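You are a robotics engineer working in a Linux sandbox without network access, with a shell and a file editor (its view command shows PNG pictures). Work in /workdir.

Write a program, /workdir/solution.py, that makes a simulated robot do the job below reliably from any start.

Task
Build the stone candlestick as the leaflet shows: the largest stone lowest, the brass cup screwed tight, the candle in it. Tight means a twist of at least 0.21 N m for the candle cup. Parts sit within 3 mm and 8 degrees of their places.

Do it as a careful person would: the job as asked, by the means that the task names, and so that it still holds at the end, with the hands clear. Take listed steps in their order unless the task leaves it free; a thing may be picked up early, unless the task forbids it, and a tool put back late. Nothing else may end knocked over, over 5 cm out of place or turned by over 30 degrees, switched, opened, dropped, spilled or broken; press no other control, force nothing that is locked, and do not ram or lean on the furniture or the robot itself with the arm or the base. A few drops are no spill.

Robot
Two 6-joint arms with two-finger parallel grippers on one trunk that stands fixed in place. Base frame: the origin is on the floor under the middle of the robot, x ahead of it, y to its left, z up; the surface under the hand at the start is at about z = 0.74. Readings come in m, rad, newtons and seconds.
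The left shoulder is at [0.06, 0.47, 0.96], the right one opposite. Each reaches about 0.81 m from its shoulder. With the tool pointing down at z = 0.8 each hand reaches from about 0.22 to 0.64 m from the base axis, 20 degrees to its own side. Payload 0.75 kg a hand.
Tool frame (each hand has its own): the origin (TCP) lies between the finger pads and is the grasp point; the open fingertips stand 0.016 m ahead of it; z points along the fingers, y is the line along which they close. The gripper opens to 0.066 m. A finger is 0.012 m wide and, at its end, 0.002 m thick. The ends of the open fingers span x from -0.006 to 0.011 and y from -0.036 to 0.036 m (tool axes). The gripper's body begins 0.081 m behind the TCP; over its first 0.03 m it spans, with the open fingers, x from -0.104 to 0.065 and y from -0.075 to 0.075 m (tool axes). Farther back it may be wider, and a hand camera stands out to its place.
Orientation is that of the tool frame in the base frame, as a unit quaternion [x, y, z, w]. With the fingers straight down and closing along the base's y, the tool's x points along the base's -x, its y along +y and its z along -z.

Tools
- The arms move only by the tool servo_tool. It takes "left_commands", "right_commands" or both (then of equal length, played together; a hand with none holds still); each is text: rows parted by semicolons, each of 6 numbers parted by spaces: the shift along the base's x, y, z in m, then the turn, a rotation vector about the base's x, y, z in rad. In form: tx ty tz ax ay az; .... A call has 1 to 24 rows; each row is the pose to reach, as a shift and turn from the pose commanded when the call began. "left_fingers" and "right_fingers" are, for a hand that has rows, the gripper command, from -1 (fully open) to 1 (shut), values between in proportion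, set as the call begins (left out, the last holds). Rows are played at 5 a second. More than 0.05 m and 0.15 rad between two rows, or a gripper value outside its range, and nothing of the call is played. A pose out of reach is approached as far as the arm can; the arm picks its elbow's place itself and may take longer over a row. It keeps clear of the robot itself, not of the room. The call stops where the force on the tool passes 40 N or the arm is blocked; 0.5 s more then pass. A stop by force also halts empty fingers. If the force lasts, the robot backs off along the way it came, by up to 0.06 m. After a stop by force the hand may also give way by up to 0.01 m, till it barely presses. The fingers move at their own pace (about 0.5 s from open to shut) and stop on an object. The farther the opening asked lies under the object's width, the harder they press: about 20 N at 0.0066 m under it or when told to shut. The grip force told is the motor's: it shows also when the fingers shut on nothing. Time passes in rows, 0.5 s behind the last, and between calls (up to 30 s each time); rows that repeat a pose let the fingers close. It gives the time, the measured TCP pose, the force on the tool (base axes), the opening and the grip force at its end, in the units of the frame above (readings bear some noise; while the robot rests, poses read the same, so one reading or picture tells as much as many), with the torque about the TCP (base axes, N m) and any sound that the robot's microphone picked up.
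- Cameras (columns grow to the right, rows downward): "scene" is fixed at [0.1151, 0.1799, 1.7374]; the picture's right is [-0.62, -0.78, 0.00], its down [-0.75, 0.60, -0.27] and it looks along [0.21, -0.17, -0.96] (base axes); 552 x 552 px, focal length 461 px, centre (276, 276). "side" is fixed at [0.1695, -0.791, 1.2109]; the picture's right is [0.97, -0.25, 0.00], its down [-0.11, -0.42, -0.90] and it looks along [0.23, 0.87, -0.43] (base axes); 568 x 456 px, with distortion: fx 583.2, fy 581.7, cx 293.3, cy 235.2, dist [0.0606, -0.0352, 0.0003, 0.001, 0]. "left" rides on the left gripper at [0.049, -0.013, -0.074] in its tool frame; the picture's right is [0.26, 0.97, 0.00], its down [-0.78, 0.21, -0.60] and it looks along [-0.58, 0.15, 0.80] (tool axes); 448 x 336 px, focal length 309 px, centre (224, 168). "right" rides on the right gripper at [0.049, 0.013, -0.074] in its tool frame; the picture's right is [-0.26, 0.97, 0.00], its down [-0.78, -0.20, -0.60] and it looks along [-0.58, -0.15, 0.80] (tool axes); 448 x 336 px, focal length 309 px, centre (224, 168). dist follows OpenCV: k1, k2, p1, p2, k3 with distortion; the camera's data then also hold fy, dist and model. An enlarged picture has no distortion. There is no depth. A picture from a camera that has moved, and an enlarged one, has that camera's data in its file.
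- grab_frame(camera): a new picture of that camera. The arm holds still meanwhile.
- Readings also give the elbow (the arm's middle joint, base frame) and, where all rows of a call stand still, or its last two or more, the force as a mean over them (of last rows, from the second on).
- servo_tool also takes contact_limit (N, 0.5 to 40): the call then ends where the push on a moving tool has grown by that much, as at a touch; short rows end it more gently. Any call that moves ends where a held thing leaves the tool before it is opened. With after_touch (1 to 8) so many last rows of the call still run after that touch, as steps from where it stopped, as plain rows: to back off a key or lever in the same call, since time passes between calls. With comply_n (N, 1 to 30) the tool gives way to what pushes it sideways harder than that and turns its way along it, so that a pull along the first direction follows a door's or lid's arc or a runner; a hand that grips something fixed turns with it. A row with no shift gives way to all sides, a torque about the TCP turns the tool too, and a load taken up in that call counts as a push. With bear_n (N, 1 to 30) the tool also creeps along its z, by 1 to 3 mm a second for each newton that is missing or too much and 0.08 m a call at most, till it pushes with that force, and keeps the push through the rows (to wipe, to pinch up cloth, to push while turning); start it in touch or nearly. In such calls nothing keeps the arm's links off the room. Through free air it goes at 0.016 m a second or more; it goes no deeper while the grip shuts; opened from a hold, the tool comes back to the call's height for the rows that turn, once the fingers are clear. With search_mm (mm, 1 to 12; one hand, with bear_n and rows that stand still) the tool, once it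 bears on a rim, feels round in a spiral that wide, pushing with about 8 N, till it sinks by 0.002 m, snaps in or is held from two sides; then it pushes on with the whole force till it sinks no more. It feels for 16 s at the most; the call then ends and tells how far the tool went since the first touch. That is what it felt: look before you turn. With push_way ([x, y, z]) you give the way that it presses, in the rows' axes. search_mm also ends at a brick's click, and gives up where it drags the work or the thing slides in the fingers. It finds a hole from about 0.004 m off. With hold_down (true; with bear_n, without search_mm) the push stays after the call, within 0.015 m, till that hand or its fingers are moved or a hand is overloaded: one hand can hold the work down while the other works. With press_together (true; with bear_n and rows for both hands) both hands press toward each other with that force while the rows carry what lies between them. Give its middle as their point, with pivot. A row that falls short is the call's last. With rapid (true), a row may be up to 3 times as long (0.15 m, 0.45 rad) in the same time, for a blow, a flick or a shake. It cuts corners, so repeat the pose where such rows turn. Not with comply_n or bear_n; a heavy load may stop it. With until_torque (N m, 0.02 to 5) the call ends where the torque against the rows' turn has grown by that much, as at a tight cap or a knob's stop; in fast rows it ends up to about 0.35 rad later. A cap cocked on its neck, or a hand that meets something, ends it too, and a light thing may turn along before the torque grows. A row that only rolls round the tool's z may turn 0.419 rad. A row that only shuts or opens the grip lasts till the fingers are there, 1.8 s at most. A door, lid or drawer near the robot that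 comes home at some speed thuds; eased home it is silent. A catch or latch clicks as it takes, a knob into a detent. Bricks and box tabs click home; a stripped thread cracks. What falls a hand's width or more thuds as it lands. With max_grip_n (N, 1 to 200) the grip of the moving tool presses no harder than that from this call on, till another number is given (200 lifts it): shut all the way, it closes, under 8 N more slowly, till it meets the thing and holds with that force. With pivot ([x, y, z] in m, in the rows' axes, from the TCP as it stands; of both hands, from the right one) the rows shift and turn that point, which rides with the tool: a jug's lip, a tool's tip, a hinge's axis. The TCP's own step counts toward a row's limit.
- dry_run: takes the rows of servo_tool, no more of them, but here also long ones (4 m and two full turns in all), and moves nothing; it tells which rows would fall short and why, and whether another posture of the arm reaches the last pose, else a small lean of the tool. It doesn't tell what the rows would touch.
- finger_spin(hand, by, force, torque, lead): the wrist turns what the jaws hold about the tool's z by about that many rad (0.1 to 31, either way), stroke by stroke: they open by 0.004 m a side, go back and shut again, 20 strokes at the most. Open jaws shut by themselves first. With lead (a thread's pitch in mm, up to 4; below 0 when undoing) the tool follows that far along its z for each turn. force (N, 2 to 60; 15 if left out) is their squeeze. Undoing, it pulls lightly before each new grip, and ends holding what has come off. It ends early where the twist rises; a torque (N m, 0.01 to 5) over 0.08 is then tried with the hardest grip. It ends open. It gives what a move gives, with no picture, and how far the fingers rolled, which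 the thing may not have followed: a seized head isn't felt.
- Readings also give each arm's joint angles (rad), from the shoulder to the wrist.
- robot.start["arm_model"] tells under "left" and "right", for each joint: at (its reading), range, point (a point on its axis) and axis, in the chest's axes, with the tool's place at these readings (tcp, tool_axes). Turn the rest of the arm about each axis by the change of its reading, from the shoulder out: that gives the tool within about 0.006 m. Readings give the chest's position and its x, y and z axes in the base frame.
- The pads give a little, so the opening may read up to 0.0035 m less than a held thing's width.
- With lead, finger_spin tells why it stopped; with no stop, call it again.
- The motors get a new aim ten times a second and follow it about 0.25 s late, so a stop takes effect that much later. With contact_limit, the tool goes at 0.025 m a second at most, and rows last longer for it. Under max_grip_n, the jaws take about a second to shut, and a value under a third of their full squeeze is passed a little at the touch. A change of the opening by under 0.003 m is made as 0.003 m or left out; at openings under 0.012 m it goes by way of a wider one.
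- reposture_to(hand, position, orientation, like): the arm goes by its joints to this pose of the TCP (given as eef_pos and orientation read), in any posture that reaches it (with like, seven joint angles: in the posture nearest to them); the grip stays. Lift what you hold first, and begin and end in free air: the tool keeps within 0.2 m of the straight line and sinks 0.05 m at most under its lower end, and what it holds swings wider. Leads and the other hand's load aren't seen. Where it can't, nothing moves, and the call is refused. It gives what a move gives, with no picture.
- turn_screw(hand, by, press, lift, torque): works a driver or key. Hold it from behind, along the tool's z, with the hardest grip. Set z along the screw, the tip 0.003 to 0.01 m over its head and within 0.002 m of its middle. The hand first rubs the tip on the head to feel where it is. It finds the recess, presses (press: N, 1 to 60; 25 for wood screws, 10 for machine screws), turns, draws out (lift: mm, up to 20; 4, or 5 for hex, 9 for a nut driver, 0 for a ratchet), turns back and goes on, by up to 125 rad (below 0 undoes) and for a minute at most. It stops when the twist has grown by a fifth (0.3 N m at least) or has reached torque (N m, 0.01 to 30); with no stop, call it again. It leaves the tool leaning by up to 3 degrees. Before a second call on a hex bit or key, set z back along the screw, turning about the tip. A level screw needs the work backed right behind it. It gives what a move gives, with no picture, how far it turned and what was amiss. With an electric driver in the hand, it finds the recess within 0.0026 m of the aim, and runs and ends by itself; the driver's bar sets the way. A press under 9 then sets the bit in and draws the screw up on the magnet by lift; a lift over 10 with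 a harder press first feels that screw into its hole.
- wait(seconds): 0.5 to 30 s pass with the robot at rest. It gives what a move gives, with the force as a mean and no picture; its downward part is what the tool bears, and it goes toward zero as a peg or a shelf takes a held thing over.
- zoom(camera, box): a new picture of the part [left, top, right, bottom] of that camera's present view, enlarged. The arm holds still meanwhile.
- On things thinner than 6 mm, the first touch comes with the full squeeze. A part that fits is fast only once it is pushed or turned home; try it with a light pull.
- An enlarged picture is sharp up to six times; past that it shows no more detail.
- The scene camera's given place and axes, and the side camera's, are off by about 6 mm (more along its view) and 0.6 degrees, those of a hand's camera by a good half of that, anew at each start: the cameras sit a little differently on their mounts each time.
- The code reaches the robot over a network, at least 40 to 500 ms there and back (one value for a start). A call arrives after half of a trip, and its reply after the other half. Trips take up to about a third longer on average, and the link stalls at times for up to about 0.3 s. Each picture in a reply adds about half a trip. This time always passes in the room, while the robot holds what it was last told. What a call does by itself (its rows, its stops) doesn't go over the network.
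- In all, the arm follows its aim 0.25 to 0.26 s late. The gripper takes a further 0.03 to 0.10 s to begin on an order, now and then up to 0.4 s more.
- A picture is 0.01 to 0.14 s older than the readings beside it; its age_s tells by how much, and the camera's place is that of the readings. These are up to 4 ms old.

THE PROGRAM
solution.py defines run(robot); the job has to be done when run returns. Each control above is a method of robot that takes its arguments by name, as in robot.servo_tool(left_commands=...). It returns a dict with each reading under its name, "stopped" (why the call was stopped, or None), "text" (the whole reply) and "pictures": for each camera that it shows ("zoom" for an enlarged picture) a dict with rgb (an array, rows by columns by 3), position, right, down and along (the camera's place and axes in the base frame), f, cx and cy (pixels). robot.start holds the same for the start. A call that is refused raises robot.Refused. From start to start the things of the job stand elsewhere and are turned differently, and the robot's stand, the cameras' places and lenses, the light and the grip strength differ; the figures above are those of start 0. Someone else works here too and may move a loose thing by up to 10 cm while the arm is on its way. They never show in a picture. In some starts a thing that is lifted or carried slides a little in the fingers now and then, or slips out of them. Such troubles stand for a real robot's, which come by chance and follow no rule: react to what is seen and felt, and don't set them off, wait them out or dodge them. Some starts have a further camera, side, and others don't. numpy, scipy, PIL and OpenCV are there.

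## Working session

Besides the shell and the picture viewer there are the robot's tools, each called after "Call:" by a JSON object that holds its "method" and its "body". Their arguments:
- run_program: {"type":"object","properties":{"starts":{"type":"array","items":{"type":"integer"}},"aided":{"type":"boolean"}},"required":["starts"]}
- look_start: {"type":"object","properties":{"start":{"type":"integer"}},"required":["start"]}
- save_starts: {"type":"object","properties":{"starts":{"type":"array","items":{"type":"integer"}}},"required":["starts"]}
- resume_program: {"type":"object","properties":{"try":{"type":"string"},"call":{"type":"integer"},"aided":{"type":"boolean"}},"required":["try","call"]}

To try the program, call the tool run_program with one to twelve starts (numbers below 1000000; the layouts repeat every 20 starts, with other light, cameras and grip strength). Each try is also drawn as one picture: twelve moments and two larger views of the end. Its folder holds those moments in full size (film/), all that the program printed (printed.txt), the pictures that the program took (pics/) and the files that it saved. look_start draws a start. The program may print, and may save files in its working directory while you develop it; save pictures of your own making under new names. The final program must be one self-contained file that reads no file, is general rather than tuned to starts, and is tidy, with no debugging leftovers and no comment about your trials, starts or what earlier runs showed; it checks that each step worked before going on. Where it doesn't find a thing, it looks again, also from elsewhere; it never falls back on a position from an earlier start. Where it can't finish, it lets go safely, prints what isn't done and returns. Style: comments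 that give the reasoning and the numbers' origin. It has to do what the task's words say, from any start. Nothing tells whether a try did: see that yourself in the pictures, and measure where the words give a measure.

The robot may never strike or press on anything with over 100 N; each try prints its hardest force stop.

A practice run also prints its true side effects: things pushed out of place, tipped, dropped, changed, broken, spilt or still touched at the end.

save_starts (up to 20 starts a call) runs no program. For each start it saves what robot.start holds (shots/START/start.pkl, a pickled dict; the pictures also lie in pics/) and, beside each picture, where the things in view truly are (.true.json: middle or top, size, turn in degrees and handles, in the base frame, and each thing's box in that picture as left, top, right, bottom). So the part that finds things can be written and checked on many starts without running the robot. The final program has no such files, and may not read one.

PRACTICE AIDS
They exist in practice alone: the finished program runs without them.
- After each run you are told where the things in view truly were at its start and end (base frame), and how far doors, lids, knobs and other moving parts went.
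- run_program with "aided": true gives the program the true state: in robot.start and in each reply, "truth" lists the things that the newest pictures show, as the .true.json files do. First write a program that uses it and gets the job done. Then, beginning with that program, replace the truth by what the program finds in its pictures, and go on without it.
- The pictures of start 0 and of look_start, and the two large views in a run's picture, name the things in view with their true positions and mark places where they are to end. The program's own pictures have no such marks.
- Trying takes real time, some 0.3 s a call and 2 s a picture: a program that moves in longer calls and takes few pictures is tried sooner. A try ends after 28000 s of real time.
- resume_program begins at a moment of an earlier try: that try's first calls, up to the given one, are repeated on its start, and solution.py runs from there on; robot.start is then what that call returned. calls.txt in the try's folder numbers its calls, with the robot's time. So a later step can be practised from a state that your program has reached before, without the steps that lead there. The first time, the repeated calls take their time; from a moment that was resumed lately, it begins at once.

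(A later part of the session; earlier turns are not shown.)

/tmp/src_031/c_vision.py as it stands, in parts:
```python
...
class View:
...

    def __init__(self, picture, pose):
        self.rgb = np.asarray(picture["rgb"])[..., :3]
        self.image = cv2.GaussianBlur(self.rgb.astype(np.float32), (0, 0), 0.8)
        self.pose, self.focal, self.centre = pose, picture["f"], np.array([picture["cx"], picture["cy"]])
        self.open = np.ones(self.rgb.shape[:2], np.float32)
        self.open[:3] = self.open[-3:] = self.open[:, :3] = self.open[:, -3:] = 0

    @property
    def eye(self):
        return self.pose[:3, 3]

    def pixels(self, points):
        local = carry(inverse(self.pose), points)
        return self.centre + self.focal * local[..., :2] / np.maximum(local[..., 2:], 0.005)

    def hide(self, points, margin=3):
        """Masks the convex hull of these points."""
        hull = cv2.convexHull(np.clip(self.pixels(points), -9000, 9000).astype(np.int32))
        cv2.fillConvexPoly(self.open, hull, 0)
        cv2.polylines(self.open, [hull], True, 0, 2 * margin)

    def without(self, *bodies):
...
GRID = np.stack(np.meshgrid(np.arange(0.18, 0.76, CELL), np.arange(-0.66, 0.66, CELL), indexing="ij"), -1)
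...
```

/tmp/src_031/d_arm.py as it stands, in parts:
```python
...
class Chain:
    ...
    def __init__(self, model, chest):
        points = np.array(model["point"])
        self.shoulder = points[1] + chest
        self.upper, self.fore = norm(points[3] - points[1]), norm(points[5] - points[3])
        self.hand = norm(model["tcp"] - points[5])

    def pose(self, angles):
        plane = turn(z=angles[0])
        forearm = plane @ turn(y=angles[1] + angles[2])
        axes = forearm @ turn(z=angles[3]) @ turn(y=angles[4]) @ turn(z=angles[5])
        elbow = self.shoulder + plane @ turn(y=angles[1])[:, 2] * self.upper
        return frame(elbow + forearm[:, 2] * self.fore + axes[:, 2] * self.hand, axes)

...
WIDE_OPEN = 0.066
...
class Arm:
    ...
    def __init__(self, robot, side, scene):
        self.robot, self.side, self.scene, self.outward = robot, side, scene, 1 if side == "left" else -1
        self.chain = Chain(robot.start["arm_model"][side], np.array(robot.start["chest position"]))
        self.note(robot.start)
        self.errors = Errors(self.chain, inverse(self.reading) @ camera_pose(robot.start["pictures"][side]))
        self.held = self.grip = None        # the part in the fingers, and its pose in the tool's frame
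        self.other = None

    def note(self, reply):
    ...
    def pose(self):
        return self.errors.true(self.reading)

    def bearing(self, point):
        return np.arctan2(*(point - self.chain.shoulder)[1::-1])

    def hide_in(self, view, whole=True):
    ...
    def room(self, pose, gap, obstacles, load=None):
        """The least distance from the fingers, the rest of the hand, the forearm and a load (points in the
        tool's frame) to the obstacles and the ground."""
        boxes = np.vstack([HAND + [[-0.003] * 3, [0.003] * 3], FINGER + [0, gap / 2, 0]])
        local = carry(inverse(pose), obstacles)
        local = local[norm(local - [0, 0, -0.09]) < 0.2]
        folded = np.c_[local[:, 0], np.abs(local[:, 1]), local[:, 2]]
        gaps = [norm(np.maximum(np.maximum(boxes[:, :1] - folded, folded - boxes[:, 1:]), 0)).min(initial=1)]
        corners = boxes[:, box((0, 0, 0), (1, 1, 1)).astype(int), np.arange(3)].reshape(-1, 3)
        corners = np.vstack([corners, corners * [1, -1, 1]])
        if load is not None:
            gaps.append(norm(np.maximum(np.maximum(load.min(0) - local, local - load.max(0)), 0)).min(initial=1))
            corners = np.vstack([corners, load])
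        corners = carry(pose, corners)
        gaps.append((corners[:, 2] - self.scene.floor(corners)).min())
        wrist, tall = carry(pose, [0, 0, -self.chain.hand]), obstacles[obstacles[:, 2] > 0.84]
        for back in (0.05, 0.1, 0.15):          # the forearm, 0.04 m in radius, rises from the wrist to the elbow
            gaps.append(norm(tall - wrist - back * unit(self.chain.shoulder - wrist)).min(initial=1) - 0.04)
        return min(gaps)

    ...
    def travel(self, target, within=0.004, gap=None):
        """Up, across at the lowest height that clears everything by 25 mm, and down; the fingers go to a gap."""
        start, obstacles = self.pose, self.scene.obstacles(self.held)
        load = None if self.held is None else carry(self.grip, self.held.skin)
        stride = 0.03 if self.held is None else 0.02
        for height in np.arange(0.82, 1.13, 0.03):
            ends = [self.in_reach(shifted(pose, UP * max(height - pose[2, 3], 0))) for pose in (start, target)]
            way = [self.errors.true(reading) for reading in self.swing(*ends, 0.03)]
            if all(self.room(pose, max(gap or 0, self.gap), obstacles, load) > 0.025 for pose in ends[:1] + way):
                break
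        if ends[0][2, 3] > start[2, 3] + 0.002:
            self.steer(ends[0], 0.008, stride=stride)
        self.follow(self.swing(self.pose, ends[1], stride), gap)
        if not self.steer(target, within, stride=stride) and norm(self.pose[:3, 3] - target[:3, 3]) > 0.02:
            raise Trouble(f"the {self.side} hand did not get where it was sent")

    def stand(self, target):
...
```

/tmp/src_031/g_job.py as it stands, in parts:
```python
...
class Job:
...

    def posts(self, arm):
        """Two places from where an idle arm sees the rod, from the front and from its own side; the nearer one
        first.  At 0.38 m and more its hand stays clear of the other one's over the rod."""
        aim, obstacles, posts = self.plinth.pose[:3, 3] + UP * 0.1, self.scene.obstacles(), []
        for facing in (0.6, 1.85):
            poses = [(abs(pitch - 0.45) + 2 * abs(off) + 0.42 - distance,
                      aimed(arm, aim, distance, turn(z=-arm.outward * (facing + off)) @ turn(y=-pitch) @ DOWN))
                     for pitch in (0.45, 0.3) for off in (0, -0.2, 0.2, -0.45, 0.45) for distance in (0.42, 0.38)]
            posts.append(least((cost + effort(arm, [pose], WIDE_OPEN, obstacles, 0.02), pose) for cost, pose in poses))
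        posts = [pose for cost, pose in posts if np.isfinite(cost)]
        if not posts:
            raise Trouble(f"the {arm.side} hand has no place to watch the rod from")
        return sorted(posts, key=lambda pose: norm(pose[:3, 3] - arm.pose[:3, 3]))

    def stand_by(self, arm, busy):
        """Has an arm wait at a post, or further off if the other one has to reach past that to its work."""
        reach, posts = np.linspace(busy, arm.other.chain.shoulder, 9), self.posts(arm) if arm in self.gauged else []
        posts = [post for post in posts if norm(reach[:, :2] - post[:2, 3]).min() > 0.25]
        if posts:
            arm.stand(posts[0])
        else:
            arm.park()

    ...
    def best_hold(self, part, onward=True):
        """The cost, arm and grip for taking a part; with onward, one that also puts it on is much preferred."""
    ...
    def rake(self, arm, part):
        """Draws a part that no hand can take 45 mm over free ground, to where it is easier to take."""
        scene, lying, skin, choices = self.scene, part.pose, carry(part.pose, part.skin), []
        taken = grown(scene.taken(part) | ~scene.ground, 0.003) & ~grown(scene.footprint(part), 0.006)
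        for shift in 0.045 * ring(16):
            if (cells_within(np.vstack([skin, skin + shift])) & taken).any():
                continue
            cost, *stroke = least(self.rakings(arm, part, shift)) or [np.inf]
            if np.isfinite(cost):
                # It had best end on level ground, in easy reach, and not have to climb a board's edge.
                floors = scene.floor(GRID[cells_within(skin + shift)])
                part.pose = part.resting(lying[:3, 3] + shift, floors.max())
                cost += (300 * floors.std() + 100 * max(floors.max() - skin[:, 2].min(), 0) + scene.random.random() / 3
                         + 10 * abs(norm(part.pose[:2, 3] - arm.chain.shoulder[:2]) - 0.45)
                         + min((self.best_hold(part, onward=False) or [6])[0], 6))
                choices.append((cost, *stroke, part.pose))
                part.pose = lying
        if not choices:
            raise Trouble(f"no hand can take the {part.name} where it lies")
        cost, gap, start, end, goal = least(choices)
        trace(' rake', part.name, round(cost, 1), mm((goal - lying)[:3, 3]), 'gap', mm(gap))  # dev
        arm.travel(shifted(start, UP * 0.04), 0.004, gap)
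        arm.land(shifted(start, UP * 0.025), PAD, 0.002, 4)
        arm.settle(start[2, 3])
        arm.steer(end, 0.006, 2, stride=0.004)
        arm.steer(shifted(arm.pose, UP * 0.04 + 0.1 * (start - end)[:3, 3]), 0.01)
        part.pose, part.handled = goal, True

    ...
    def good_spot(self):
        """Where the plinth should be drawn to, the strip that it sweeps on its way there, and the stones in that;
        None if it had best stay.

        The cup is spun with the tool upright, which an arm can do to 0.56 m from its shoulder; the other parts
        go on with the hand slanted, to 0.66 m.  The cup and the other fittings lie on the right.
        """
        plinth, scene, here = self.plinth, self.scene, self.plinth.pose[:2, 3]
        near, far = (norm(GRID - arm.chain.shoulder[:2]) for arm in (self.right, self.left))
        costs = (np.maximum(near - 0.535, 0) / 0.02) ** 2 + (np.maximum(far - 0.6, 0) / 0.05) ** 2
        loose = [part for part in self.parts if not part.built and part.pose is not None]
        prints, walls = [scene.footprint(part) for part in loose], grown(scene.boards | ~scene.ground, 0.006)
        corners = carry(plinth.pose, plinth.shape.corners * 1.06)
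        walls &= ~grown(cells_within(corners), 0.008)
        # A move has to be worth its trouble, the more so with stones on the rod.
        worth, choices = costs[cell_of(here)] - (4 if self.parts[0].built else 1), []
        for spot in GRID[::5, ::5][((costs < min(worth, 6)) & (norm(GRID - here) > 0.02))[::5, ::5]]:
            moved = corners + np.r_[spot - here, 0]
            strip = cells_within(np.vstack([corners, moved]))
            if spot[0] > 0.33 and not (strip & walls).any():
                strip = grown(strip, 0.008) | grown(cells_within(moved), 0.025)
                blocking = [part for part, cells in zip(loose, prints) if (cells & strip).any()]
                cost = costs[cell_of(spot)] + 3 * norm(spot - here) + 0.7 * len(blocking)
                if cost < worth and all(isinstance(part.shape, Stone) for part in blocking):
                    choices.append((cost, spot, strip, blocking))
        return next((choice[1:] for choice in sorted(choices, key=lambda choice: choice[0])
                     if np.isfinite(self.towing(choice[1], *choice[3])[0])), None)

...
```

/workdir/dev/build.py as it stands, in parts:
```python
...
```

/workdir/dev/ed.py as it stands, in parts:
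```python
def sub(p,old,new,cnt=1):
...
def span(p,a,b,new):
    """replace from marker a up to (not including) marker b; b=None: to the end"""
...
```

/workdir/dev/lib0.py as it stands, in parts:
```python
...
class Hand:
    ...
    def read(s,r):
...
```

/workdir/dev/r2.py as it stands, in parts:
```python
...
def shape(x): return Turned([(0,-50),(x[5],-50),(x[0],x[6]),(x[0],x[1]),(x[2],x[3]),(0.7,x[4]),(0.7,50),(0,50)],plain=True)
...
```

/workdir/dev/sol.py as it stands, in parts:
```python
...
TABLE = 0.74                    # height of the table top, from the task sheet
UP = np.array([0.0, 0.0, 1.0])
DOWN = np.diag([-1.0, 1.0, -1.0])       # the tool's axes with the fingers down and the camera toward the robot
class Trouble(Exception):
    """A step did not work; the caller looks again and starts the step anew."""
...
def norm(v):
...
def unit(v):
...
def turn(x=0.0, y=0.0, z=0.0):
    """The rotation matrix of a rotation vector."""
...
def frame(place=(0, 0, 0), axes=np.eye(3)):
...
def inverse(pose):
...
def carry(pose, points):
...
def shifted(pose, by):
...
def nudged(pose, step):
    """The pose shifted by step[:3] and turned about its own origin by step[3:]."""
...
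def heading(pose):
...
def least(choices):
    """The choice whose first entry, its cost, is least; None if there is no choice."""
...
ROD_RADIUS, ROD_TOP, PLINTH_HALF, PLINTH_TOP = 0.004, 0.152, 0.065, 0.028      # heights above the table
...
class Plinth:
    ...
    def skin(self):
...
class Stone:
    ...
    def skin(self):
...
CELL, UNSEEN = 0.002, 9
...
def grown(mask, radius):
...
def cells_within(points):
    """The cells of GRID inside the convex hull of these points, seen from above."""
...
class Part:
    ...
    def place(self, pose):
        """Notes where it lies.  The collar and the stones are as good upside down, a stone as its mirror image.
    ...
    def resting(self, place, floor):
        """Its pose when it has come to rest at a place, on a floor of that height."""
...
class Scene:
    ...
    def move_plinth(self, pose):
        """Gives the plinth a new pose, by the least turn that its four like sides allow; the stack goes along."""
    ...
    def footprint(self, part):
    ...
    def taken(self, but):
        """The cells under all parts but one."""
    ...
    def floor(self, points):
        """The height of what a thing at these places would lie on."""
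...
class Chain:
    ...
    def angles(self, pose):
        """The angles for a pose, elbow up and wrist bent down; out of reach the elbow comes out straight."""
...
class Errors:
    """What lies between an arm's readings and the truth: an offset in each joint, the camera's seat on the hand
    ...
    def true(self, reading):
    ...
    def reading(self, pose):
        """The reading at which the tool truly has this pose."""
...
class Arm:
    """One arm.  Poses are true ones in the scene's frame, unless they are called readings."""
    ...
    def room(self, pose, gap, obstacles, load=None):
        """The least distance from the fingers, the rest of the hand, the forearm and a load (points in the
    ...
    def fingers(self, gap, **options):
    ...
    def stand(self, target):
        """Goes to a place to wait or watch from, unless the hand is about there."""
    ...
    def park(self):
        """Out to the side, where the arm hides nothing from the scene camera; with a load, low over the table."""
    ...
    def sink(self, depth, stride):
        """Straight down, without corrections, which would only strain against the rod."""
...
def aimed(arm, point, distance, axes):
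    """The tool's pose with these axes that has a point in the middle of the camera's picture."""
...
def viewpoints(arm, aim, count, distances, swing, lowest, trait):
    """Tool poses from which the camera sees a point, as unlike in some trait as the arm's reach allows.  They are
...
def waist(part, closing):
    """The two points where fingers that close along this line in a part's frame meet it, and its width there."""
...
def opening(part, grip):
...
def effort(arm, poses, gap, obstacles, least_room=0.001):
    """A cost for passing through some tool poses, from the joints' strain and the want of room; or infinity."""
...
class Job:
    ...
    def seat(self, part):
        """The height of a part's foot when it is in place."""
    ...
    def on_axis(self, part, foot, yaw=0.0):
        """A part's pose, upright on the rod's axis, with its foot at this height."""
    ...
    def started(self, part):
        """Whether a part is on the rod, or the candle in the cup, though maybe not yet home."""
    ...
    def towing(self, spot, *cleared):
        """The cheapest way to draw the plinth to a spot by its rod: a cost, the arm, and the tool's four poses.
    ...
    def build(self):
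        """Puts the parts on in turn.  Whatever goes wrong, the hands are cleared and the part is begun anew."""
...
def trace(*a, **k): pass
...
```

```bash
cd /workdir && python3 - <<'E'
import sys; sys.path.insert(0,'dev')
from ed import *
sub('d_arm.py','''    def bearing(self, point):
        return np.arctan2(*(point - self.chain.shoulder)[1::-1])
''','''    @property
    def shoulder(self):
        return carry(self.errors.seat, self.chain.shoulder)

    def bearing(self, point):
        return np.arctan2(*(point - self.shoulder)[1::-1])
''')
sub('d_arm.py','unit(self.chain.shoulder - wrist)','unit(self.shoulder - wrist)')
sub('d_arm.py','''        self.other = None
''','''        self.other, self.barred = None, []  # the other arm, and places that the robot did not let this one get to
''')
sub('d_arm.py','''> 0.02:
            raise Trouble(f"the {self.side} hand did not get''','''> 0.02:
            self.barred.append(target[:3, 3])
            raise Trouble(f"the {self.side} hand did not get''')
s=open('src/g_job.py').read().replace('.chain.shoulder','.shoulder'); open('src/g_job.py','w').write(s)
span('g_job.py','    def posts(self, arm):','    def stand_by(','''    def posts(self, arm):
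        """Two places from where an idle arm sees the rod, from the front and from its own side; the nearer one
        first.  At 0.38 m and more its hand stays clear of the other one's over the rod."""
        def trouble(pose):      # behind x = 0.08 the hand comes near the trunk
            barred = any(norm(place - pose[:3, 3]) < 0.06 for place in arm.barred)
            return effort(arm, [pose], WIDE_OPEN, obstacles, 0.02) + 15 * max(0.08 - pose[0, 3], 0) + 9 * barred

        aim, obstacles, posts = self.plinth.pose[:3, 3] + UP * 0.1, self.scene.obstacles(), []
        for facing in (0.6, 1.85):
            poses = [(abs(pitch - 0.45) + 2 * abs(off) + 0.42 - distance,
                      aimed(arm, aim, distance, turn(z=-arm.outward * (facing + off)) @ turn(y=-pitch) @ DOWN))
                     for pitch in (0.45, 0.3) for off in (0, -0.2, 0.2, -0.45, 0.45) for distance in (0.42, 0.38)]
            posts.append(least((cost + trouble(pose), pose) for cost, pose in poses))
        posts = [pose for cost, pose in posts if np.isfinite(cost)]
        if not posts:
            raise Trouble(f"the {arm.side} hand has no place to watch the rod from")
        return sorted(posts, key=lambda pose: norm(pose[:3, 3] - arm.pose[:3, 3]))

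''')
span('g_job.py','        The cup is spun with the tool upright','        loose = [part for','''        The cup is spun with the tool upright, which an arm can do to 0.56 m from its shoulder; the other parts
        go on with the hand slanted, to 0.66 m.  The right arm is preferred for the cup, which lies on its side.
        Nearer to the trunk than 0.34 m, the rod is hard to watch and close to the table's edge.
        """
        def stretch(spinner, other):
            return (np.maximum(spinner - 0.535, 0) / 0.02) ** 2 + (np.maximum(other - 0.6, 0) / 0.05) ** 2

        plinth, scene, here = self.plinth, self.scene, self.plinth.pose[:2, 3]
        left, right = (norm(GRID - arm.shoulder[:2]) for arm in self.arms)
        costs = np.minimum(stretch(right, left), stretch(left, right) + 1)
        costs += (np.maximum(0.35 - GRID[..., 0], 0) / 0.02) ** 2
''')
sub('g_job.py','min(worth, 6)','min(worth, 8)')
sub('g_job.py','if spot[0] > 0.33 and not (strip','if not (strip')
sub('g_job.py','than 0.34 m, the rod','than 0.35 m, the rod')
E
python3 dev/build.py; cat src/c_vision.py | sed -n 150,297p; cat src/c_vision2_kit.py | cut -c1-150 | tail -16
```

```text
1944 lines


def cells_within(points):
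    """The cells of GRID inside the convex hull of these points, seen from above."""
    mask = np.zeros(GRID.shape[:2], np.uint8)
    corners = np.round((np.asarray(points)[:, 1::-1] - GRID[0, 0, ::-1]) / CELL).astype(np.int32)
    return cv2.fillConvexPoly(mask, cv2.convexHull(corners), 1) > 0


def likeness(tone, wanted, spread):
    return np.exp(-0.5 * np.square((tone - wanted) / spread).sum(-1))


def wood_tone(view):
    """The table's tone in a view.  Between its front edge and the leaflet nearly all is wood or blue board."""
    places = GRID[cell_of([0.27, 0])[0]:cell_of([0.58, 0])[0]:2, ::2]
    pixels = view.pixels(np.dstack([places, np.full(places.shape[:2], TABLE)]))
    ground = tones(sample(view.image, pixels))[sample(view.open, pixels) > 0.99]
    if len(ground) < 50:
        ground = tones(view.image[::8, ::8]).reshape(-1, 3)
    ground = ground[ground[:, 0] > np.percentile(ground[:, 0], 80) - 0.4]
    return np.median(ground - np.outer(ground[:, 1] + ground[:, 2] < -0.1, BOARD_TONE), axis=0)


class Look:
    """Views taken at one time, which can be laid flat on GRID at any height."""

    def __init__(self, views):
        self.views, self.woods, self.layers = views, [wood_tone(view) for view in views], {}

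    def flat(self, height):
        """Each cell's tone, and the number of the view that gave it or -1."""
        if height not in self.layers:
            points, nearest = np.dstack([GRID, np.full(GRID.shape[:2], height)]), np.full(GRID.shape[:2], np.inf)
            tone, source = np.full(points.shape, UNSEEN, np.float32), np.full(GRID.shape[:2], -1)
            for index, view in enumerate(self.views):
                pixels = view.pixels(points)
                off_middle = norm(pixels - np.array(view.rgb.shape[1::-1]) / 2)
                better = (sample(view.open, pixels) > 0.99) & (off_middle < nearest)
                tone[better] = tones(sample(view.image, pixels)[better]) - self.woods[index]
                source[better], nearest[better] = index, off_middle[better]
            self.layers[height] = tone, source
        return self.layers[height]


class Part:
    """One thing of the kit.  rest is the height of its origin above the table as it is laid out, hold the height
    above its origin where the fingers meet it, dip how far below its foot their tips may reach, and rise how far
    above its foot the next part's foot comes to sit."""

    def __init__(self, name, shape, tone, spread, rest, hold=0.0, dip=-0.001, rise=None):
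        self.name, self.shape, self.tone, self.spread, self.rest = name, shape, tone, spread, rest
        self.skin, self.half = shape.skin(), shape.half
        self.hold, self.dip, self.rise = hold, dip, rise or 2 * shape.half[2]
        self.pose, self.built = None, False
        self.handled = False            # once it has been picked up, it may lie any way round

    def place(self, pose):
        """Notes where it lies.  The collar and the stones are as good upside down, a stone as its mirror image.
        A turned part has no heading of its own, so its y axis is taken level."""
        if pose[2, 2] < 0 and (isinstance(self.shape, Stone) or self.name == "collar"):
            pose, self.skin = pose @ frame(axes=turn(x=np.pi)), self.skin * [1, -1, -1]
            if isinstance(self.shape, Stone):
                self.shape.waves = self.shape.waves.conj()
        if isinstance(self.shape, Turned):
            pose = frame(pose[:3, 3], turn(z=np.arctan2(pose[1, 2], pose[0, 2])) @ turn(y=lean(pose)))
        self.pose = pose

    def resting(self, place, floor):
        """Its pose when it has come to rest at a place, on a floor of that height."""
        axes = turn(z=heading(self.pose)) if lean(self.pose) < 0.5 else self.pose[:3, :3]
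        return frame([*place[:2], floor - (self.skin @ axes[2]).min()], axes)

    def stances(self, fallen):
        """The ways it may be turned, as it is laid out or after a fall."""
        if isinstance(self.shape, Plinth):
            return [turn(z=a) for a in np.arange(4) * np.pi / 8]
        if isinstance(self.shape, Stone):
            return [turn(z=a) @ turn(x=np.pi * fallen) for a in np.arange(8) * np.pi / 4]
        if not fallen:
            return [np.eye(3)]
        lying = [turn(z=a) @ turn(y=np.pi / 2) for a in np.arange(16) * np.pi / 8]
        return [turn(x=np.pi)] + (lying if self.half[2] > 0.01 else [])

    def doubt(self, across, height):
        """Standard deviations for a Fit.  As laid out, only a stone is apt to lie askew, on a board's edge."""
        tilt = 0.08 if self.handled or isinstance(self.shape, Stone) else 0.003
        return [across, across, height, tilt, tilt, 0.3]

    def candidates(self, tone, allowed):
        """The cells where the map looks most like this part: its colour inside, another one around it."""
        like = likeness(tone, self.tone, self.spread)
        # The stack may cover the plinth's middle.
        body = ring_mean(like, *self.half[1] * np.array((0.75, 1) if isinstance(self.shape, Plinth) else (0, 0.85)))
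        outer = 1.1 * self.half[0] + 0.004
        around = ring_mean(np.maximum(like, 0.5 * (tone[..., 0] == UNSEEN)), outer, outer + 0.01)
        score = np.maximum(body - around, 0)
        if isinstance(self.shape, Stone):       # the dark hole gives away even the stone of the table's colour
            shade = np.minimum(tone[..., 0], 0.5)
            score += body * np.clip(disc_mean(shade, 0.01) - disc_mean(shade, 0.002), 0, 1)
        score = score * allowed
        for _ in range(5):
            cell = np.unravel_index(score.argmax(), score.shape)
            if score[cell] < 0.08:
                return
            yield cell
            score[norm(GRID - GRID[cell]) < 1.3 * self.half[1]] = 0

    def rate(self, fit, view, wood):
        """Gives a Fit its merit: the outline's match, lessened where little of the outline is in sight, where
        the inside lacks this part's colour, and where that colour goes on outside."""
        points = carry(fit.pose, self.shape.outline(carry(inverse(fit.pose), view.eye))[0])
        hull = cv2.convexHull(np.clip(view.pixels(points), -9000, 9000).astype(np.int32))
        inside, band = np.zeros((2,) + view.open.shape, np.uint8)
        cv2.fillConvexPoly(inside, hull, 1)
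        cv2.polylines(band, [hull], True, 1, min(int(0.016 * view.focal / norm(view.eye - fit.pose[:3, 3])) + 1, 99))
        within, beyond = (likeness(tones(view.image[(mask > 0) & (view.open > 0)]) - wood, self.tone, self.spread)
                          for mask in (inside, band > inside))
        within, beyond = within.sum() / max(len(within), 1), beyond.sum() / max(len(beyond), 1)
        beyond = max(beyond - likeness(np.zeros(3), self.tone, self.spread), 0)
        fit.merit = fit.match * min(2 * fit.seen / len(points), 1) * min(within / 0.35, 1) * (1 - beyond)
        return fit

    def search(self, look, allowed, fallen=False, loose=False):
        """The best Fit of this part in the allowed cells, or None if nothing there passes for it.  fallen also
        tries it lying or upside down; loose is for a camera whose pose is not yet gauged."""
        doubt = self.doubt(0.01, 0.004)
        if loose or fallen:
            doubt = [0.02] * 3 + [0.06, 0.06, 0.3]
        level = TABLE + (0.02 if fallen or self.rest < 0.04 else self.rest)
        tone, source = look.flat(level)
        best = None
        for cell in self.candidates(tone, allowed & (source >= 0)):
            view, wood = look.views[source[cell]], look.woods[source[cell]]
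            sight = np.r_[GRID[cell], level] - view.eye
            for axes in self.stances(False) + (self.stances(True) if fallen else []):
                height = TABLE + (np.abs(axes[2]) @ self.half + BOARD_HEIGHT / 2 if fallen else self.rest)
                spot = view.eye + sight * (max(height, TABLE + 0.02) - view.eye[2]) / sight[2]
                fit = Fit(self.shape, frame([*spot[:2], height], axes), [view], doubt, 0.006 + 0.08 * self.half[0])
                if best is None or fit.match > best.merit:
                    best = max(filter(None, (best, self.rate(fit, view, wood))), key=lambda each: each.merit)
            if best.merit > 0.7:
                break
        return best if best and best.merit > 0.5 else None

    def find(self, look, allowed, beside=True):
        """Searches for it as it was laid out, beside the plinth; failing that, lying anyhow."""
        return not self.handled and self.search(look, allowed & beside) or self.search(look, allowed, fallen=True)
        stone("white stone", (0.14, -0.06, -0.11), (0.12, 0.05, 0.05), (38.5, 26.6, 11),
              (996, 0, -24, -14, 2, -3, 18, -18, 5, 0, -11, 9, -3, 1)),
        stone("red stone", (-0.68, 0.47, 0), (0.25, 0.15, 0.08), (33.7, 23.5, 10.5),
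              (1001, 0, 26, 9, -4, 0, 2, -38, -1, 0, 3, 0, 3, 1)),
        stone("tan stone", (-0.11, 0.01, 0.03), (0.15, 0.05, 0.06), (28.7, 21.5, 9.5),
              (1000, 0, 18, 31, -2, 4, 14, 31, 1, -1, -2, 3, 2, -2)),
        stone("black stone", (-1, -0.08, -0.17), (0.25, 0.08, 0.08), (23.6, 19, 9),
              (1000, 0, -13, -22, -3, 2, 7, 36, -2, 0, -6, 3, 3, -1)),
        Part("collar", Turned([(4.35, -5), (13.9, -5), (13.9, 5), (4.35, 5)]),
             (-0.7, 0.22, 0.07), (0.25, 0.1, 0.08), 0.021, dip=0.002),
        Part("drip dish", Turned([(4.35, -4.5), (25.3, -4.5), (27, 4.5), (25.3, 4.5), (24.2, -2.4), (4.35, -2.4)]),
             *brass, 0.0205, hold=0.0035, dip=0.004, rise=0.0021),
        Part("cup", Turned([(0, -17), (8.8, -17), (8.8, -4.2), (14.1, -4.2), (14.2, 17), (10.75, 17), (10.75, -3),
                            (0, -3)]), *brass, 0.025, hold=0.007, rise=0.014),
        Part("candle", Turned([(0, -50), (9.35, -50), (10.4, -45.4), (10.4, 32), (3.8, 42.2), (0.7, 44.4), (0.7, 50),
                               (0, 50)], plain=True), (-0.9, 0.95, -0.24), (0.35, 0.25, 0.12), 0.058, hold=-0.002)]
```

```bash
cd /workdir && cat > dev/ks.py <<'E'
"""kinematic simulation of the planner on random layouts: ks.py first last"""
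import sys,pickle,time,glob,zlib; sys.path.insert(0,'/workdir/dev')
import sol
from sol import *
np.set_printoptions(precision=2,suppress=True,linewidth=200)
LOG=[]
def mm(v): return (np.asarray(v)*1000).round(0)
sol.mm=mm
sol.trace=lambda *a: LOG.append(' '.join(str(x) for x in a))
sol.traceback=__import__('traceback')
BASES=None
def bases():
    out={}
    for f in sorted(glob.glob('/workdir/runs/0[23][0-9]_start*/ck*.z')):
        run=f.split('/')[-2]; n=int(f.split('ck')[-1][:-2]); s=int(run.split('start')[1])
        if n<12 and int(run[:3])>=25: 
            d=pickle.loads(zlib.decompress(open(f,'rb').read()))
            if all(p is not None for p,b in d['parts']) and not any(b for p,b in d['parts']): out[s%20]=d
    return out
def make(seed):
    global BASES
    BASES=BASES or bases()
    rng=np.random.default_rng(seed); keys=sorted(BASES); d=BASES[keys[seed%len(keys)]]
    class R: start=d['start']; Refused=KeyError
    job=Job(R()); sc=job.scene; boards,ground,clutter=d['maps']
    P=[p for p,b in d['parts']]; fb=np.mean([P[k][:2,3] for k in (6,9)],0)
    by=np.round((np.array([rng.uniform(.35,.49),rng.uniform(-.35,-.15)])-fb)/CELL).astype(int); sh=np.r_[by*CELL,0]
    M=np.float32([[1,0,by[1]],[0,1,by[0]]])
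    sc.boards,sc.ground=(cv2.warpAffine(m.astype(np.uint8),M,m.shape[::-1],flags=0,borderMode=cv2.BORDER_REPLICATE)>0 for m in (boards,ground))
    sc.clutter=[clutter[0]]+[c+sh for c in clutter[1:]]
    for p,q in zip([job.plinth]+job.parts,P): p.pose=shifted(q,sh)
    def shuffle(p,r,spin=True):
        was=p.pose
        for _ in range(50):
            a=rng.uniform(0,6.28); place=was[:3,3]+r*np.sqrt(rng.random())*np.array([np.cos(a),np.sin(a),0])
            p.pose=frame(place,turn(z=rng.uniform(-3,3))); f=sc.footprint(p)
            if p is job.plinth: ok=not (grown(f,.004)&(sc.boards|~sc.ground|sc.taken(p))).any()
            else: ok=not (grown(f,.004)&(~sc.ground|sc.taken(p))).any() and sc.boards[f].std()==0; p.pose=p.resting(place,sc.floor(place))
            if ok and .27<place[0]<.62: return
        p.pose=was
    shuffle(job.plinth,.06)
    for p in job.parts[:5]:
        if rng.random()<.5: shuffle(p,.08)
    if rng.random()<.3: shuffle(job.plinth,.1)
    job.off=rng.normal(0,.01,2); job.rng=rng
    return job
class Sim:
    def __init__(s,job): s.job=job; s.bad=[]; s.calls=0
S=[None]
def servo(self,steps,gap=None,**o):
    S[0].calls+=1; r=self.reading
    if gap is not None: self.gap=gap if gap>0 else (waist(self.held,self.grip[1,:3])[1] if self.held else .007)
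    for st in steps:
        p=nudged(r,np.asarray(st)); a=self.chain.angles(p)
        if norm(self.chain.pose(a)[:3,3]-p[:3,3])>.02 or a[4]>2.25 or abs(a[5])>3.06 or abs(a[3])>3.06: S[0].bad.append('limit %s %s %s'%(self.side,mm(p[:3,3]),a))
    self.reading=self.chain.pose(self.chain.angles(p))
    return {'stopped':None}
Arm.servo=servo
def land(self,target,*a): self.reading=self.errors.reading(target); return True
Arm.land=land; Arm.rise=lambda s,h,st: s.sink(-h,st); Arm.wiggle=lambda *a:None
_travel=Arm.travel
def travel(self,target,within=.004,gap=None):
    rows=[]; f=Arm.follow
    def follow(s,readings,gap=None): rows.extend(readings); f(s,readings,gap)
    Arm.follow=follow
    r0=self.room(self.pose,self.gap,self.scene.obstacles(self.held))
    try: _travel(self,target,within,gap)
    finally: Arm.follow=f
    ob=self.scene.obstacles(self.held); rooms=[self.room(self.errors.true(r),self.gap,ob) for r in rows[::2]]
    if rooms and min(rooms)<=0 and r0>0: S[0].bad.append('touch %s to %s'%(self.side,mm(target[:3,3])))
    oth=self.other; a=self.chain.angles(self.reading)
Arm.travel=travel
def gauge(arm):
    v=viewpoints(arm,arm.scene.plinth.pose[:3,3]+UP*.05,6,(.24,.34),1.5,TABLE+ROD_TOP+.06,lambda pose: arm.chain.angles(pose)*[2,2,1,1.5,1.5,.7])
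    if len(v)<5: S[0].bad.append('gauge %s %d views'%(arm.side,len(v)))
    if len(v)<4: raise Trouble('few views')
    for p in v: arm.travel(p,.02,WIDE_OPEN)
    arm.park(); vals=np.zeros(17); vals[:6]=S[0].job.rng.normal(0,1,6)*Errors.usual[:6]*.8 if not arm.errors.values.any() else arm.errors.values[:6]; vals[12:14]=S[0].job.off
    arm.errors=Errors(arm.chain,arm.errors.told_mount,vals)
sol.gauge=gauge
def examine(arm,part):
    v=viewpoints(arm,part.pose[:3,3],2,(.17,.22),.7,part.pose[2,3]+.06,lambda pose: pose[:3,:3]@arm.errors.mount[:3,2])
    if not v: raise Trouble('no look')
    for p in v: arm.travel(p,.02,WIDE_OPEN)
sol.examine=examine
def grasp(arm,part,grip,across=0):
    t=part.pose@inverse(grip); arm.travel(shifted(t,UP*.03),.008,opening(part,grip)); arm.land(t)
    arm.held,arm.grip,part.pose,part.handled=part,grip,None,True; arm.fingers(0.)
sol.grasp=grasp
sol.in_hand=lambda arm: arm.pose@arm.grip
def sight(self,arm):
    P=self.posts(arm.other)
    if len(P)<2: S[0].bad.append('one post '+arm.other.side)
    for p in P: arm.other.stand(p)
    return np.zeros(3)
Job.sight=sight
def on_rod(self,part,w):
    if not self.started(part): return False
    part.built=self.tight or part is not self.cup
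    if part.built: part.pose=self.on_axis(part,self.seat(part),heading(part.pose)); self.plinth.shape.built=min(self.seat(part)+part.rise-TABLE,ROD_TOP)
    return True
Job.on_rod=on_rod; Job.stroke=lambda s,a:.4
def look_round(self):
    for a in self.arms: a.park()
Job.look_round=look_round
def slide(self,spot):
    cost,arm,(before,start,end,after)=self.towing(spot); sol.trace('slide',arm.side,mm(spot))
    if arm not in self.gauged: return self.gauge(arm)
    arm.other.park(); arm.travel(before,gap=WIDE_OPEN); arm.land(after)
    self.scene.move_plinth(shifted(self.plinth.pose,(end-start)[:3,3])); self.look_round()
Job.slide=slide
def chart(sc):
    im=np.full(GRID.shape[:2]+(3,),90,np.uint8); im[sc.ground]=(225,205,170); im[sc.boards]=(130,180,220)
    for p,c in zip([sc.plinth]+sc.parts,[(70,70,70),(130,130,140),(255,255,255),(170,60,50),(170,150,100),(0,0,0),(110,70,40),(200,160,0),(160,120,0),(220,0,40)]):
        if p.pose is not None: im[cells_within(carry(p.pose,p.skin))]=c
    for y in (.47,-.47):
        for r in (.56,.66): im[np.abs(norm(GRID-[.06,y])-r)<.001]=(0,150,0) if r<.6 else (255,0,0)
    return np.ascontiguousarray(im[::-1,::-1,::-1])
def one(seed):
    import io,contextlib
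    job=make(seed); S[0]=Sim(job); LOG.clear(); t=time.time(); p0=mm(job.plinth.pose[:2,3]); out=io.StringIO()
    with contextlib.redirect_stdout(out): job.build()
    un=[p.name for p in job.parts if not p.built]; c=lambda k:sum(k in l for l in LOG)
    print(seed,'FAIL '+un[0] if un else 'ok',p0,mm(job.plinth.pose[:2,3]),'down',c('put down'),'rake',c(' rake'),'maxcost',max([float(l.split('cost ')[1].split()[0]) for l in LOG if ' take' in l and 'cost' in l] or [0]),'%.0fs'%(time.time()-t),set(out.getvalue().splitlines()) or '',len(S[0].bad) or '',[b[:70] for b in S[0].bad[:2]] or '',flush=True)
    return job
if __name__=='__main__':
    for seed in range(int(sys.argv[1]),int(sys.argv[2])): one(seed)
    if len(sys.argv)>3: print('\n'.join(l[:150] for l in LOG if not l.startswith('  '))); cv2.imwrite('/tmp/a.png',chart(make(seed).scene))
E
export OMP_NUM_THREADS=1 OPENBLAS_NUM_THREADS=1; timeout 500 python3 dev/ks.py 0 4; python3 -c "
import sys; sys.path.insert(0,'dev'); import ks; print(sorted(ks.bases()))"
```

```text
0 ok [545. -35.] [380. -60.] down 1 rake 1 maxcost 2.33 21s   
1 ok [583.  98.] [340.   0.] down 1 rake 0 maxcost 4.89 44s   
2 ok [475. -49.] [390. -40.] down 1 rake 0 maxcost 3.56 16s   
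3 ok [ 393. -128.] [360. -70.] down 1 rake 0 maxcost 2.08 16s   
[0, 1, 2, 3, 4, 5, 6, 7, 8, 9, 10, 11, 12, 13, 14, 15, 16, 17, 18, 19]
```

```bash
cd /workdir && export OMP_NUM_THREADS=1 OPENBLAS_NUM_THREADS=1; (python3 dev/ks.py 4 80 > /tmp/ks1.txt 2>&1 &  python3 dev/ks.py 80 156 > /tmp/ks2.txt 2>&1; wait); cat /tmp/ks1.txt /tmp/ks2.txt | wc -l
```

```text
Still running in the background as job /tmp/bash_jobs.1000/b57b228cce48 (pid 11658).
```

```bash
cd /workdir && cat /tmp/ks1.txt /tmp/ks2.txt | wc -l; cat /tmp/ks1.txt /tmp/ks2.txt | grep -v "s   $" | cut -c1-330
```

```text
125
51 FAIL grey stone [490. -52.] [390. -50.] down 0 rake 1 maxcost 0 20s {'At the grey stone: no hand can take the grey stone where it lies.'}  
```

```bash
cd /workdir && export OMP_NUM_THREADS=1 OPENBLAS_NUM_THREADS=1; python3 dev/ks.py 51 52 v | head -24 | cut -c1-200
```

```text
51 FAIL grey stone [490. -52.] [390. -50.] down 0 rake 1 maxcost 0 34s {'At the grey stone: no hand can take the grey stone where it lies.'}  
== grey stone
spot [390. -50.] ['grey stone']
gauge left None [ 1.04 -0.83  0.54  1.22  2.47 -3.84]
 rake grey stone 10.3 [ 25. -37.   0.] gap 31.0
TROUBLE no hand can take the grey stone where it lies 
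spot [390. -50.] []
slide right [390. -50.]
gauge right None [-0.41 -0.22  1.23 -2.83 -0.66  0.42]
spot [390. -50.] []
slide right [390. -50.]
gauge left None [ 1.04 -0.83  0.54  1.22  2.47 -3.84]
gauge right None [-0.41 -0.22  1.23 -2.83 -0.66  0.42]
TROUBLE no hand can take the grey stone where it lies 
TROUBLE no hand can take the grey stone where it lies 
TROUBLE no hand can take the grey stone where it lies 
TROUBLE no hand can take the grey stone where it lies 
TROUBLE no hand can take the grey stone where it lies 
TROUBLE no hand can take the grey stone where it lies 
TROUBLE no hand can take the grey stone where it lies 
TROUBLE no hand can take the grey stone where it lies 
TROUBLE no hand can take the grey stone where it lies 
```

View /tmp/a.png

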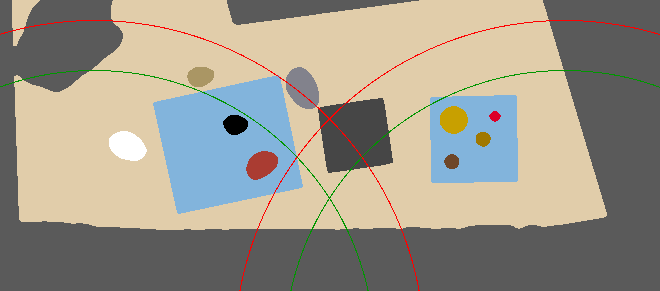

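```bash
cd /workdir && python3 - <<'E'
import sys; sys.path.insert(0,'dev')
from ed import *
sub('g_job.py','''            moved = corners + np.r_[spot - here, 0]
            strip = cells_within(np.vstack([corners, moved]))
''','''            shift = np.r_[spot - here, 0]
            moved = corners + shift
            strip = cells_within(np.vstack([corners + 0.02 * unit(shift), moved]))      # it leaves what lies behind
''')
sub('g_job.py','''                cost += (300 * floors.std() + 100 * max(floors.max() - skin[:, 2].min(), 0) + scene.random.random() / 3
                         + 10 * abs(norm(part.pose[:2, 3] - arm.shoulder[:2]) - 0.45)
                         + min((self.best_hold(part, onward=False) or [6])[0], 6))
                choices.append((cost, *stroke, part.pose))
''','''                before, after = (norm(pose[:2, 3] - arm.shoulder[:2]) for pose in (lying, part.pose))
                cost += (300 * floors.std() + 100 * max(floors.max() - skin[:, 2].min(), 0) + scene.random.random() / 3
                         + 10 * abs(after - 0.45) + min((self.best_hold(part, onward=False) or [6])[0], 6))
                if after < max(before, 0.62):
                    choices.append((cost, *stroke, part.pose))
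''')
E
python3 dev/build.py; export OMP_NUM_THREADS=1 OPENBLAS_NUM_THREADS=1; python3 dev/ks.py 51 52 v | head -14 | cut -c1-200; cat /tmp/ks1.txt /tmp/ks2.txt | wc -l; cat /tmp/ks1.txt /tmp/ks2.txt | grep -v "s   $" | cut -c1-330;  cat /tmp/ks1.txt /tmp/ks2.txt | awk '{for(i=1;i<=NF;i++){if($i=="down")d[$(i+1)]++; if($i=="rake")r[$(i+1)]++; if($i=="maxcost")m[int($(i+1))]++}} END{for(k in d)print "down",k,d[k]; for(k in r)print "rake",k,r[k]; for(k in m)printf "mc%s:%s ",k,m[k]}'
```

```text
1946 lines
51 ok [490. -52.] [390. -50.] down 0 rake 1 maxcost 4.31 31s   
== grey stone
spot [390. -50.] []
slide left [390. -50.]
gauge left None [ 1.04 -0.83  0.54  1.22  2.47 -3.84]
spot [390. -50.] []
slide right [390. -50.]
gauge right None [-0.41 -0.22  1.23 -2.83 -0.66  0.42]
spot [390. -50.] []
slide right [390. -50.]
gauge left None [ 1.04 -0.83  0.54  1.22  2.47 -3.84]
gauge right None [-0.41 -0.22  1.23 -2.83 -0.66  0.42]
 rake grey stone 10.3 [-37. -25.   0.] gap 4.0
 take grey stone left cost 4.31 slant 38.0
131
51 FAIL grey stone [490. -52.] [390. -50.] down 0 rake 1 maxcost 0 20s {'At the grey stone: no hand can take the grey stone where it lies.'}  
down 0 56
down 1 57
down 2 17
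down 3 1
rake 0 124
rake 1 7
mc0:1 mc1:2 mc2:75 mc3:39 mc4:9 mc5:3 mc7:1 mc15:1 
```

```bash
cd /workdir && cat dev/x12.py; for s in 21 23 25 29; do echo "=== $s"; grep -n "met something" -B6 runs/030_start$s/trace.txt | grep -v "watch\|tip\|truth" | cut -c1-170 | head -26; done
```

```text
def main(job):
    """drop each fitting on purpose and see whether it is got into a hand fit for putting on again"""
    import os
    rng = np.random.default_rng(int(os.getcwd().split('start')[-1]) if 'start' in os.getcwd() and os.getcwd().split('start')[-1].isdigit() else int(time.time()))
    job.look_round()
    for _ in range(3):
        try: job.prepare(); break
        except Trouble as e: trace('TROUBLE', e); job.look_round()
    for part in job.parts[5:][::-1]:
        trace('==', part.name); dropped = False; unsure = False; ok = False
        for attempt in range(5):
            try:
                if unsure: job.recover(part)
                unsure = False; checkpoint(job)
                if part.pose is None: job.hunt(part)
                if not dropped:
                    arm = job.fetch(part); dropped = True
                    cost, yaw = job.seating(arm, part, arm.grip)
                    end = job.on_axis(part, job.entry(part) + .035, yaw) @ inverse(arm.grip)
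                    way = arm.swing(arm.pose, end, .02); k = int(len(way) * rng.uniform(.15, .75)) + 1
                    arm.steer(shifted(arm.pose, UP * .04), .01)
                    way = arm.swing(arm.pose, end, .02)
                    arm.follow(way[:k]); trace('DROP from', mm((arm.pose @ arm.grip)[:3, 3])); arm.held = None
                    arm.follow(way[k:k + 3] or way[-1:], WIDE_OPEN); arm.fingers(WIDE_OPEN)
                    job.look_round(); t = SPY[0].truth.get(part.name); trace('LANDED', t and (t['centre'], t['tilt']), 'seen', None if part.pose is None else (mm(part.pose[:3, 3]), np.degrees(lean(part.pose)).round()))
                    checkpoint(job)
                    if part.pose is None: job.hunt(part)
                arm = job.fetch(part)
                cost, yaw = job.seating(arm, part, arm.grip)
                arm.other.stand(job.posts(arm.other)[0])
                arm.travel(job.on_axis(part, job.entry(part) + .035, yaw) @ inverse(arm.grip), .008); in_hand(arm); job.watch(arm.other)
                t = SPY[0].truth.get(part.name); trace('RECOVERED', part.name, 'truth tilt', t and t['tilt']); ok = True
                job.put_down(arm); break
            except MISHAPS as e:
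                trace('TROUBLE', e, '' if isinstance(e, Trouble) else traceback.format_exc()); unsure = True
                if ok: break
        if not ok: trace('NOT RECOVERED', part.name)
        if unsure:
            with contextlib.suppress(*MISHAPS): job.recover(part)
=== 21
46-209 DROP from [435.6 -73.3 961.5]
47-220 survey [369.1 -28.5] missing []
48-220 LANDED ([0.429, -0.131, 0.758], 89) seen (array([433.2, -129.4, 758.1]), np.float64(90.0))
49-229   examine candle [0.81 0.87] [1.1 0.3 0.1] mm [-0.7 -0.2 0.4] deg at [434.3 -129.1 758.2] lean 90.0
50-229  take candle right cost 0.97 slant 0.0
51-233   [stopped: stopped in row 6 (right hand): the force on the tool passed its limit at 40 N (the readings are from after the stop); the commanded pose is now the me]
52:233 TROUBLE the right hand met something on its way 
--
61-270   on rod candle 0.19 0.0 [-0.1 -0.1 -2.2] mm [-0. -0. -0.] deg
63-279   examine candle [0.84 0.82] [-1.2 8.5 -0.5] mm [-0. 0.1 0.1] deg at [445. -123.8 757.8] lean 90.0
64-279  take candle right cost 2.12 slant 9.0
65-283   [stopped: stopped in row 6 (right hand): the force on the tool passed its limit at 40 N (the readings are from after the stop); the commanded pose is now the me]
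66:283 TROUBLE the right hand met something on its way 
--
69-297   on rod candle 0.19 0.0 [-0.1 -0. -1.7] mm [-0. 0. -0.] deg
71-307   examine candle [0.83 0.85] [1.4 0.3 0.9] mm [-0.3 -0.1 0.4] deg at [448.6 -122.1 758.9] lean 90.0
72-307  take candle right cost 2.08 slant 9.0
73-312   [stopped: stopped in row 6 (right hand): the force on the tool passed its limit at 40 N (the readings are from after the stop); the commanded pose is now the me]
74:312 TROUBLE the right hand met something on its way 
=== 23
114-458 DROP from [388.2 -156.4 904.8]
115-469 survey [372.1 -81.6] missing []
116-469 LANDED ([0.397, -0.428, 0.755], 90) seen (array([396.8, -426.1, 754.2]), np.float64(91.0))
117-479   examine cup [0.7 0.52] [0.2 1. -0.9] mm [-0.2 0.3 1.1] deg at [397. -425.2 753.3] lean 91.0
118-479  take cup right cost 0.75 slant 0.0
119-482   [stopped: stopped in row 6 (right hand): the force on the tool passed its limit at 53 N (the readings are from after the stop); the commanded pose is now the me
120:482 TROUBLE the right hand met something on its way 
--
123-495   on rod cup 0.25 0.01 [0.4 -0. 0.7] mm [0. -0.3 0.2] deg
125-505   examine cup [0.75 0.59] [0.8 1.5 0.4] mm [-0.2 0. 1.1] deg at [397.6 -424.7 754.6] lean 91.0
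126-505  take cup right cost 0.75 slant 0.0
127-509   [stopped: stopped in row 6 (right hand): the force on the tool passed its limit at 53 N (the readings are from after the stop); the commanded pose is now the me
128:509 TROUBLE the right hand met something on its way 
--
131-523   on rod cup 0.26 0.01 [1.2 0.2 -0.2] mm [-0.1 0. -0.1] deg
133-532   examine cup [0.74 0.62] [0.3 1.2 0.3] mm [-0.1 -0.2 1.1] deg at [397.1 -425. 754.4] lean 91.0
134-532  take cup right cost 0.75 slant 0.0
135-536   [stopped: stopped in row 6 (right hand): the force on the tool passed its limit at 52 N (the readings are from after the stop); the commanded pose is now the me
136:536 TROUBLE the right hand met something on its way 
--
139-550   on rod cup 0.25 0.01 [1.2 0. -0.3] mm [-0. -0.1 0. ] deg
141-559   examine cup [0.77 0.53] [0.3 1.4 -0.4] mm [-0.3 0. 1.4] deg at [397.1 -424.8 753.8] lean 91.0
142-559  take cup right cost 0.75 slant 0.0
143-563   [stopped: stopped in row 6 (right hand): the force on the tool passed its limit at 40 N (the readings are from after the stop); the commanded pose is now the me
144:563 TROUBLE the right hand met something on its way 
--
=== 25
46-212  rake candle 8.2 [-8.8 -44.1 1.1] gap 11.4
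47-219    land [-1.6 1.3 1.2] [-0.6 -0.2 -3.1] [0.3 0.2 1.9]
48-231   examine candle [0.26 0.55] [-4.1 -5. 5.5] mm [5.8 10.9 -8.3] deg at [488.4 -118.9 755.6] lean 102.0
49-240   examine candle [0.91 0.87] [-1.3 1. 2.3] mm [1.3 2.5 -0.2] deg at [473.1 -119.6 749.3] lean 90.0
50-240  take candle right cost 12.7 slant 23.0
51-246   [stopped: stopped in row 3 (right hand): the force on the tool passed its limit at 42 N (the readings are from after the stop); the commanded pose is now the me]
52:246 TROUBLE the right hand met something on its way 
--
61-288  rake candle 8.3 [37.4 25. 0.4] gap 11.4
62-292    land [4.7 2.8 20.1] [-0.7 -0.7 -0. ]
63-303   examine candle [0.6 0.31] [-12.3 12.5 -22.8] mm [-0.1 -0.9 -0.8] deg at [499.4 -60.1 727.3] lean 89.0
64-312   examine candle [0.92 0.91] [-1.7 0.1 2.9] mm [0.7 1.9 -0.2] deg at [475.4 -78.1 749.6] lean 90.0
65-312  take candle right cost 3.07 slant 23.0
66-318   [stopped: stopped in row 8 (right hand): the force on the tool passed its limit at 40 N (the readings are from after the stop); the commanded pose is now the me]
67:318 TROUBLE the right hand met something on its way 
--
140-613  take drip dish right cost 1.18 slant 0.0
141-617   near 0.9 [-0.1 -0.2 0.1] mm [-0.3 -0.1 0. ] deg pad [2. 0.7 21.8]
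142-620    land [-1.4 0.6 2.7] [0.4 -1.4 -1.7] [-0.5 -1. -1.7]
143-626   near 0.88 [2.2 2.6 0.1] mm [0.1 0.1 -0. ] deg pad [-0.3 1.5 5.4]
144-632    land FAILED [0.7 -0.2 -2.7] [-0.5 0. -2.6] [-0.4 0.3 -2.8] [-0.7 -0.2 -2.6] [-0.5 0.2 -2.7] [-1.5 0.6 -2.7]
145-635   [stopped: stopped in row 2 (right hand): the force on the tool passed its limit at 44 N (the readings are from after the stop); the commanded pose is now the me
146:635 TROUBLE the right hand met something on its way 
--
149-655  take drip dish right cost 1.15 slant 0.0
150-659   near 0.89 [-0.2 -0.1 -0.1] mm [-0.2 -0.1 0. ] deg pad [-3.4 0.5 16.9]
=== 29
58-286   on rod candle 0.18 0.0 [-0.3 0. 10.7] mm [0. 0.2 -0. ] deg
60-297   examine candle [0.1 0.53] [-4. 4.5 -10.7] mm [10.5 3.7 -0.2] deg at [463.2 -220.9 787.3] lean 11.0
61-304   examine candle [0.9 0.9] [-1.5 2.4 1.9] mm [0.3 0. -0. ] deg at [474.6 -246.8 757.2] lean 91.0
62-304  take candle right cost 1.42 slant 9.0
63-308   [stopped: stopped in row 6 (right hand): the force on the tool passed its limit at 40 N (the readings are from after the stop); the commanded pose is now the me]
64:308 TROUBLE the right hand met something on its way 
--
67-322   on rod candle 0.19 0.0 [0.1 0. 12.2] mm [0. -0. 0.] deg
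69-331   examine candle [0.44 0.33] [-2.8 -6.7 -6.3] mm [2.5 -3.7 0. ] deg at [464.4 -232. 791.7] lean 4.0
70-338   examine candle [0.91 0.91] [-0.8 2. 2.2] mm [-0.7 -0.3 -0.2] deg at [474.7 -247. 757.3] lean 91.0
71-338  take candle right cost 1.47 slant 9.0
72-342   [stopped: stopped in row 5 (right hand): the force on the tool passed its limit at 40 N (the readings are from after the stop); the commanded pose is now the me]
73:342 TROUBLE the right hand met something on its way 
--
76-356   on rod candle 0.19 0.0 [-0.2 0. 10.1] mm [0. 0.1 -0. ] deg
78-365   examine candle [0.91 0.89] [0.9 -0.8 -0.9] mm [0.6 0.3 0. ] deg at [474.4 -246.8 757.1] lean 91.0
79-365  take candle right cost 1.4 slant 9.0
80-369   [stopped: stopped in row 6 (right hand): the force on the tool passed its limit at 40 N (the readings are from after the stop); the commanded pose is now the me]
81:369 TROUBLE the right hand met something on its way 
--
84-383   on rod candle 0.18 0.0 [-0.4 0. 7. ] mm [0. 0.2 -0. ] deg
86-393   examine candle [0.33 0.3 ] [0.7 -11.6 -13.3] mm [3.4 0.6 0. ] deg at [457.8 -213.9 784.7] lean 3.0
87-400   examine candle [0.8 0.9] [-1. 2.5 2. ] mm [-0.2 -0.2 0.1] deg at [474.6 -246.7 757.4] lean 91.0
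88-400  take candle right cost 1.43 slant 9.0
89-404   [stopped: stopped in row 5 (right hand): the force on the tool passed its limit at 40 N (the readings are from after the stop); the commanded pose is now the me]
90:404 TROUBLE the right hand met something on its way 
```

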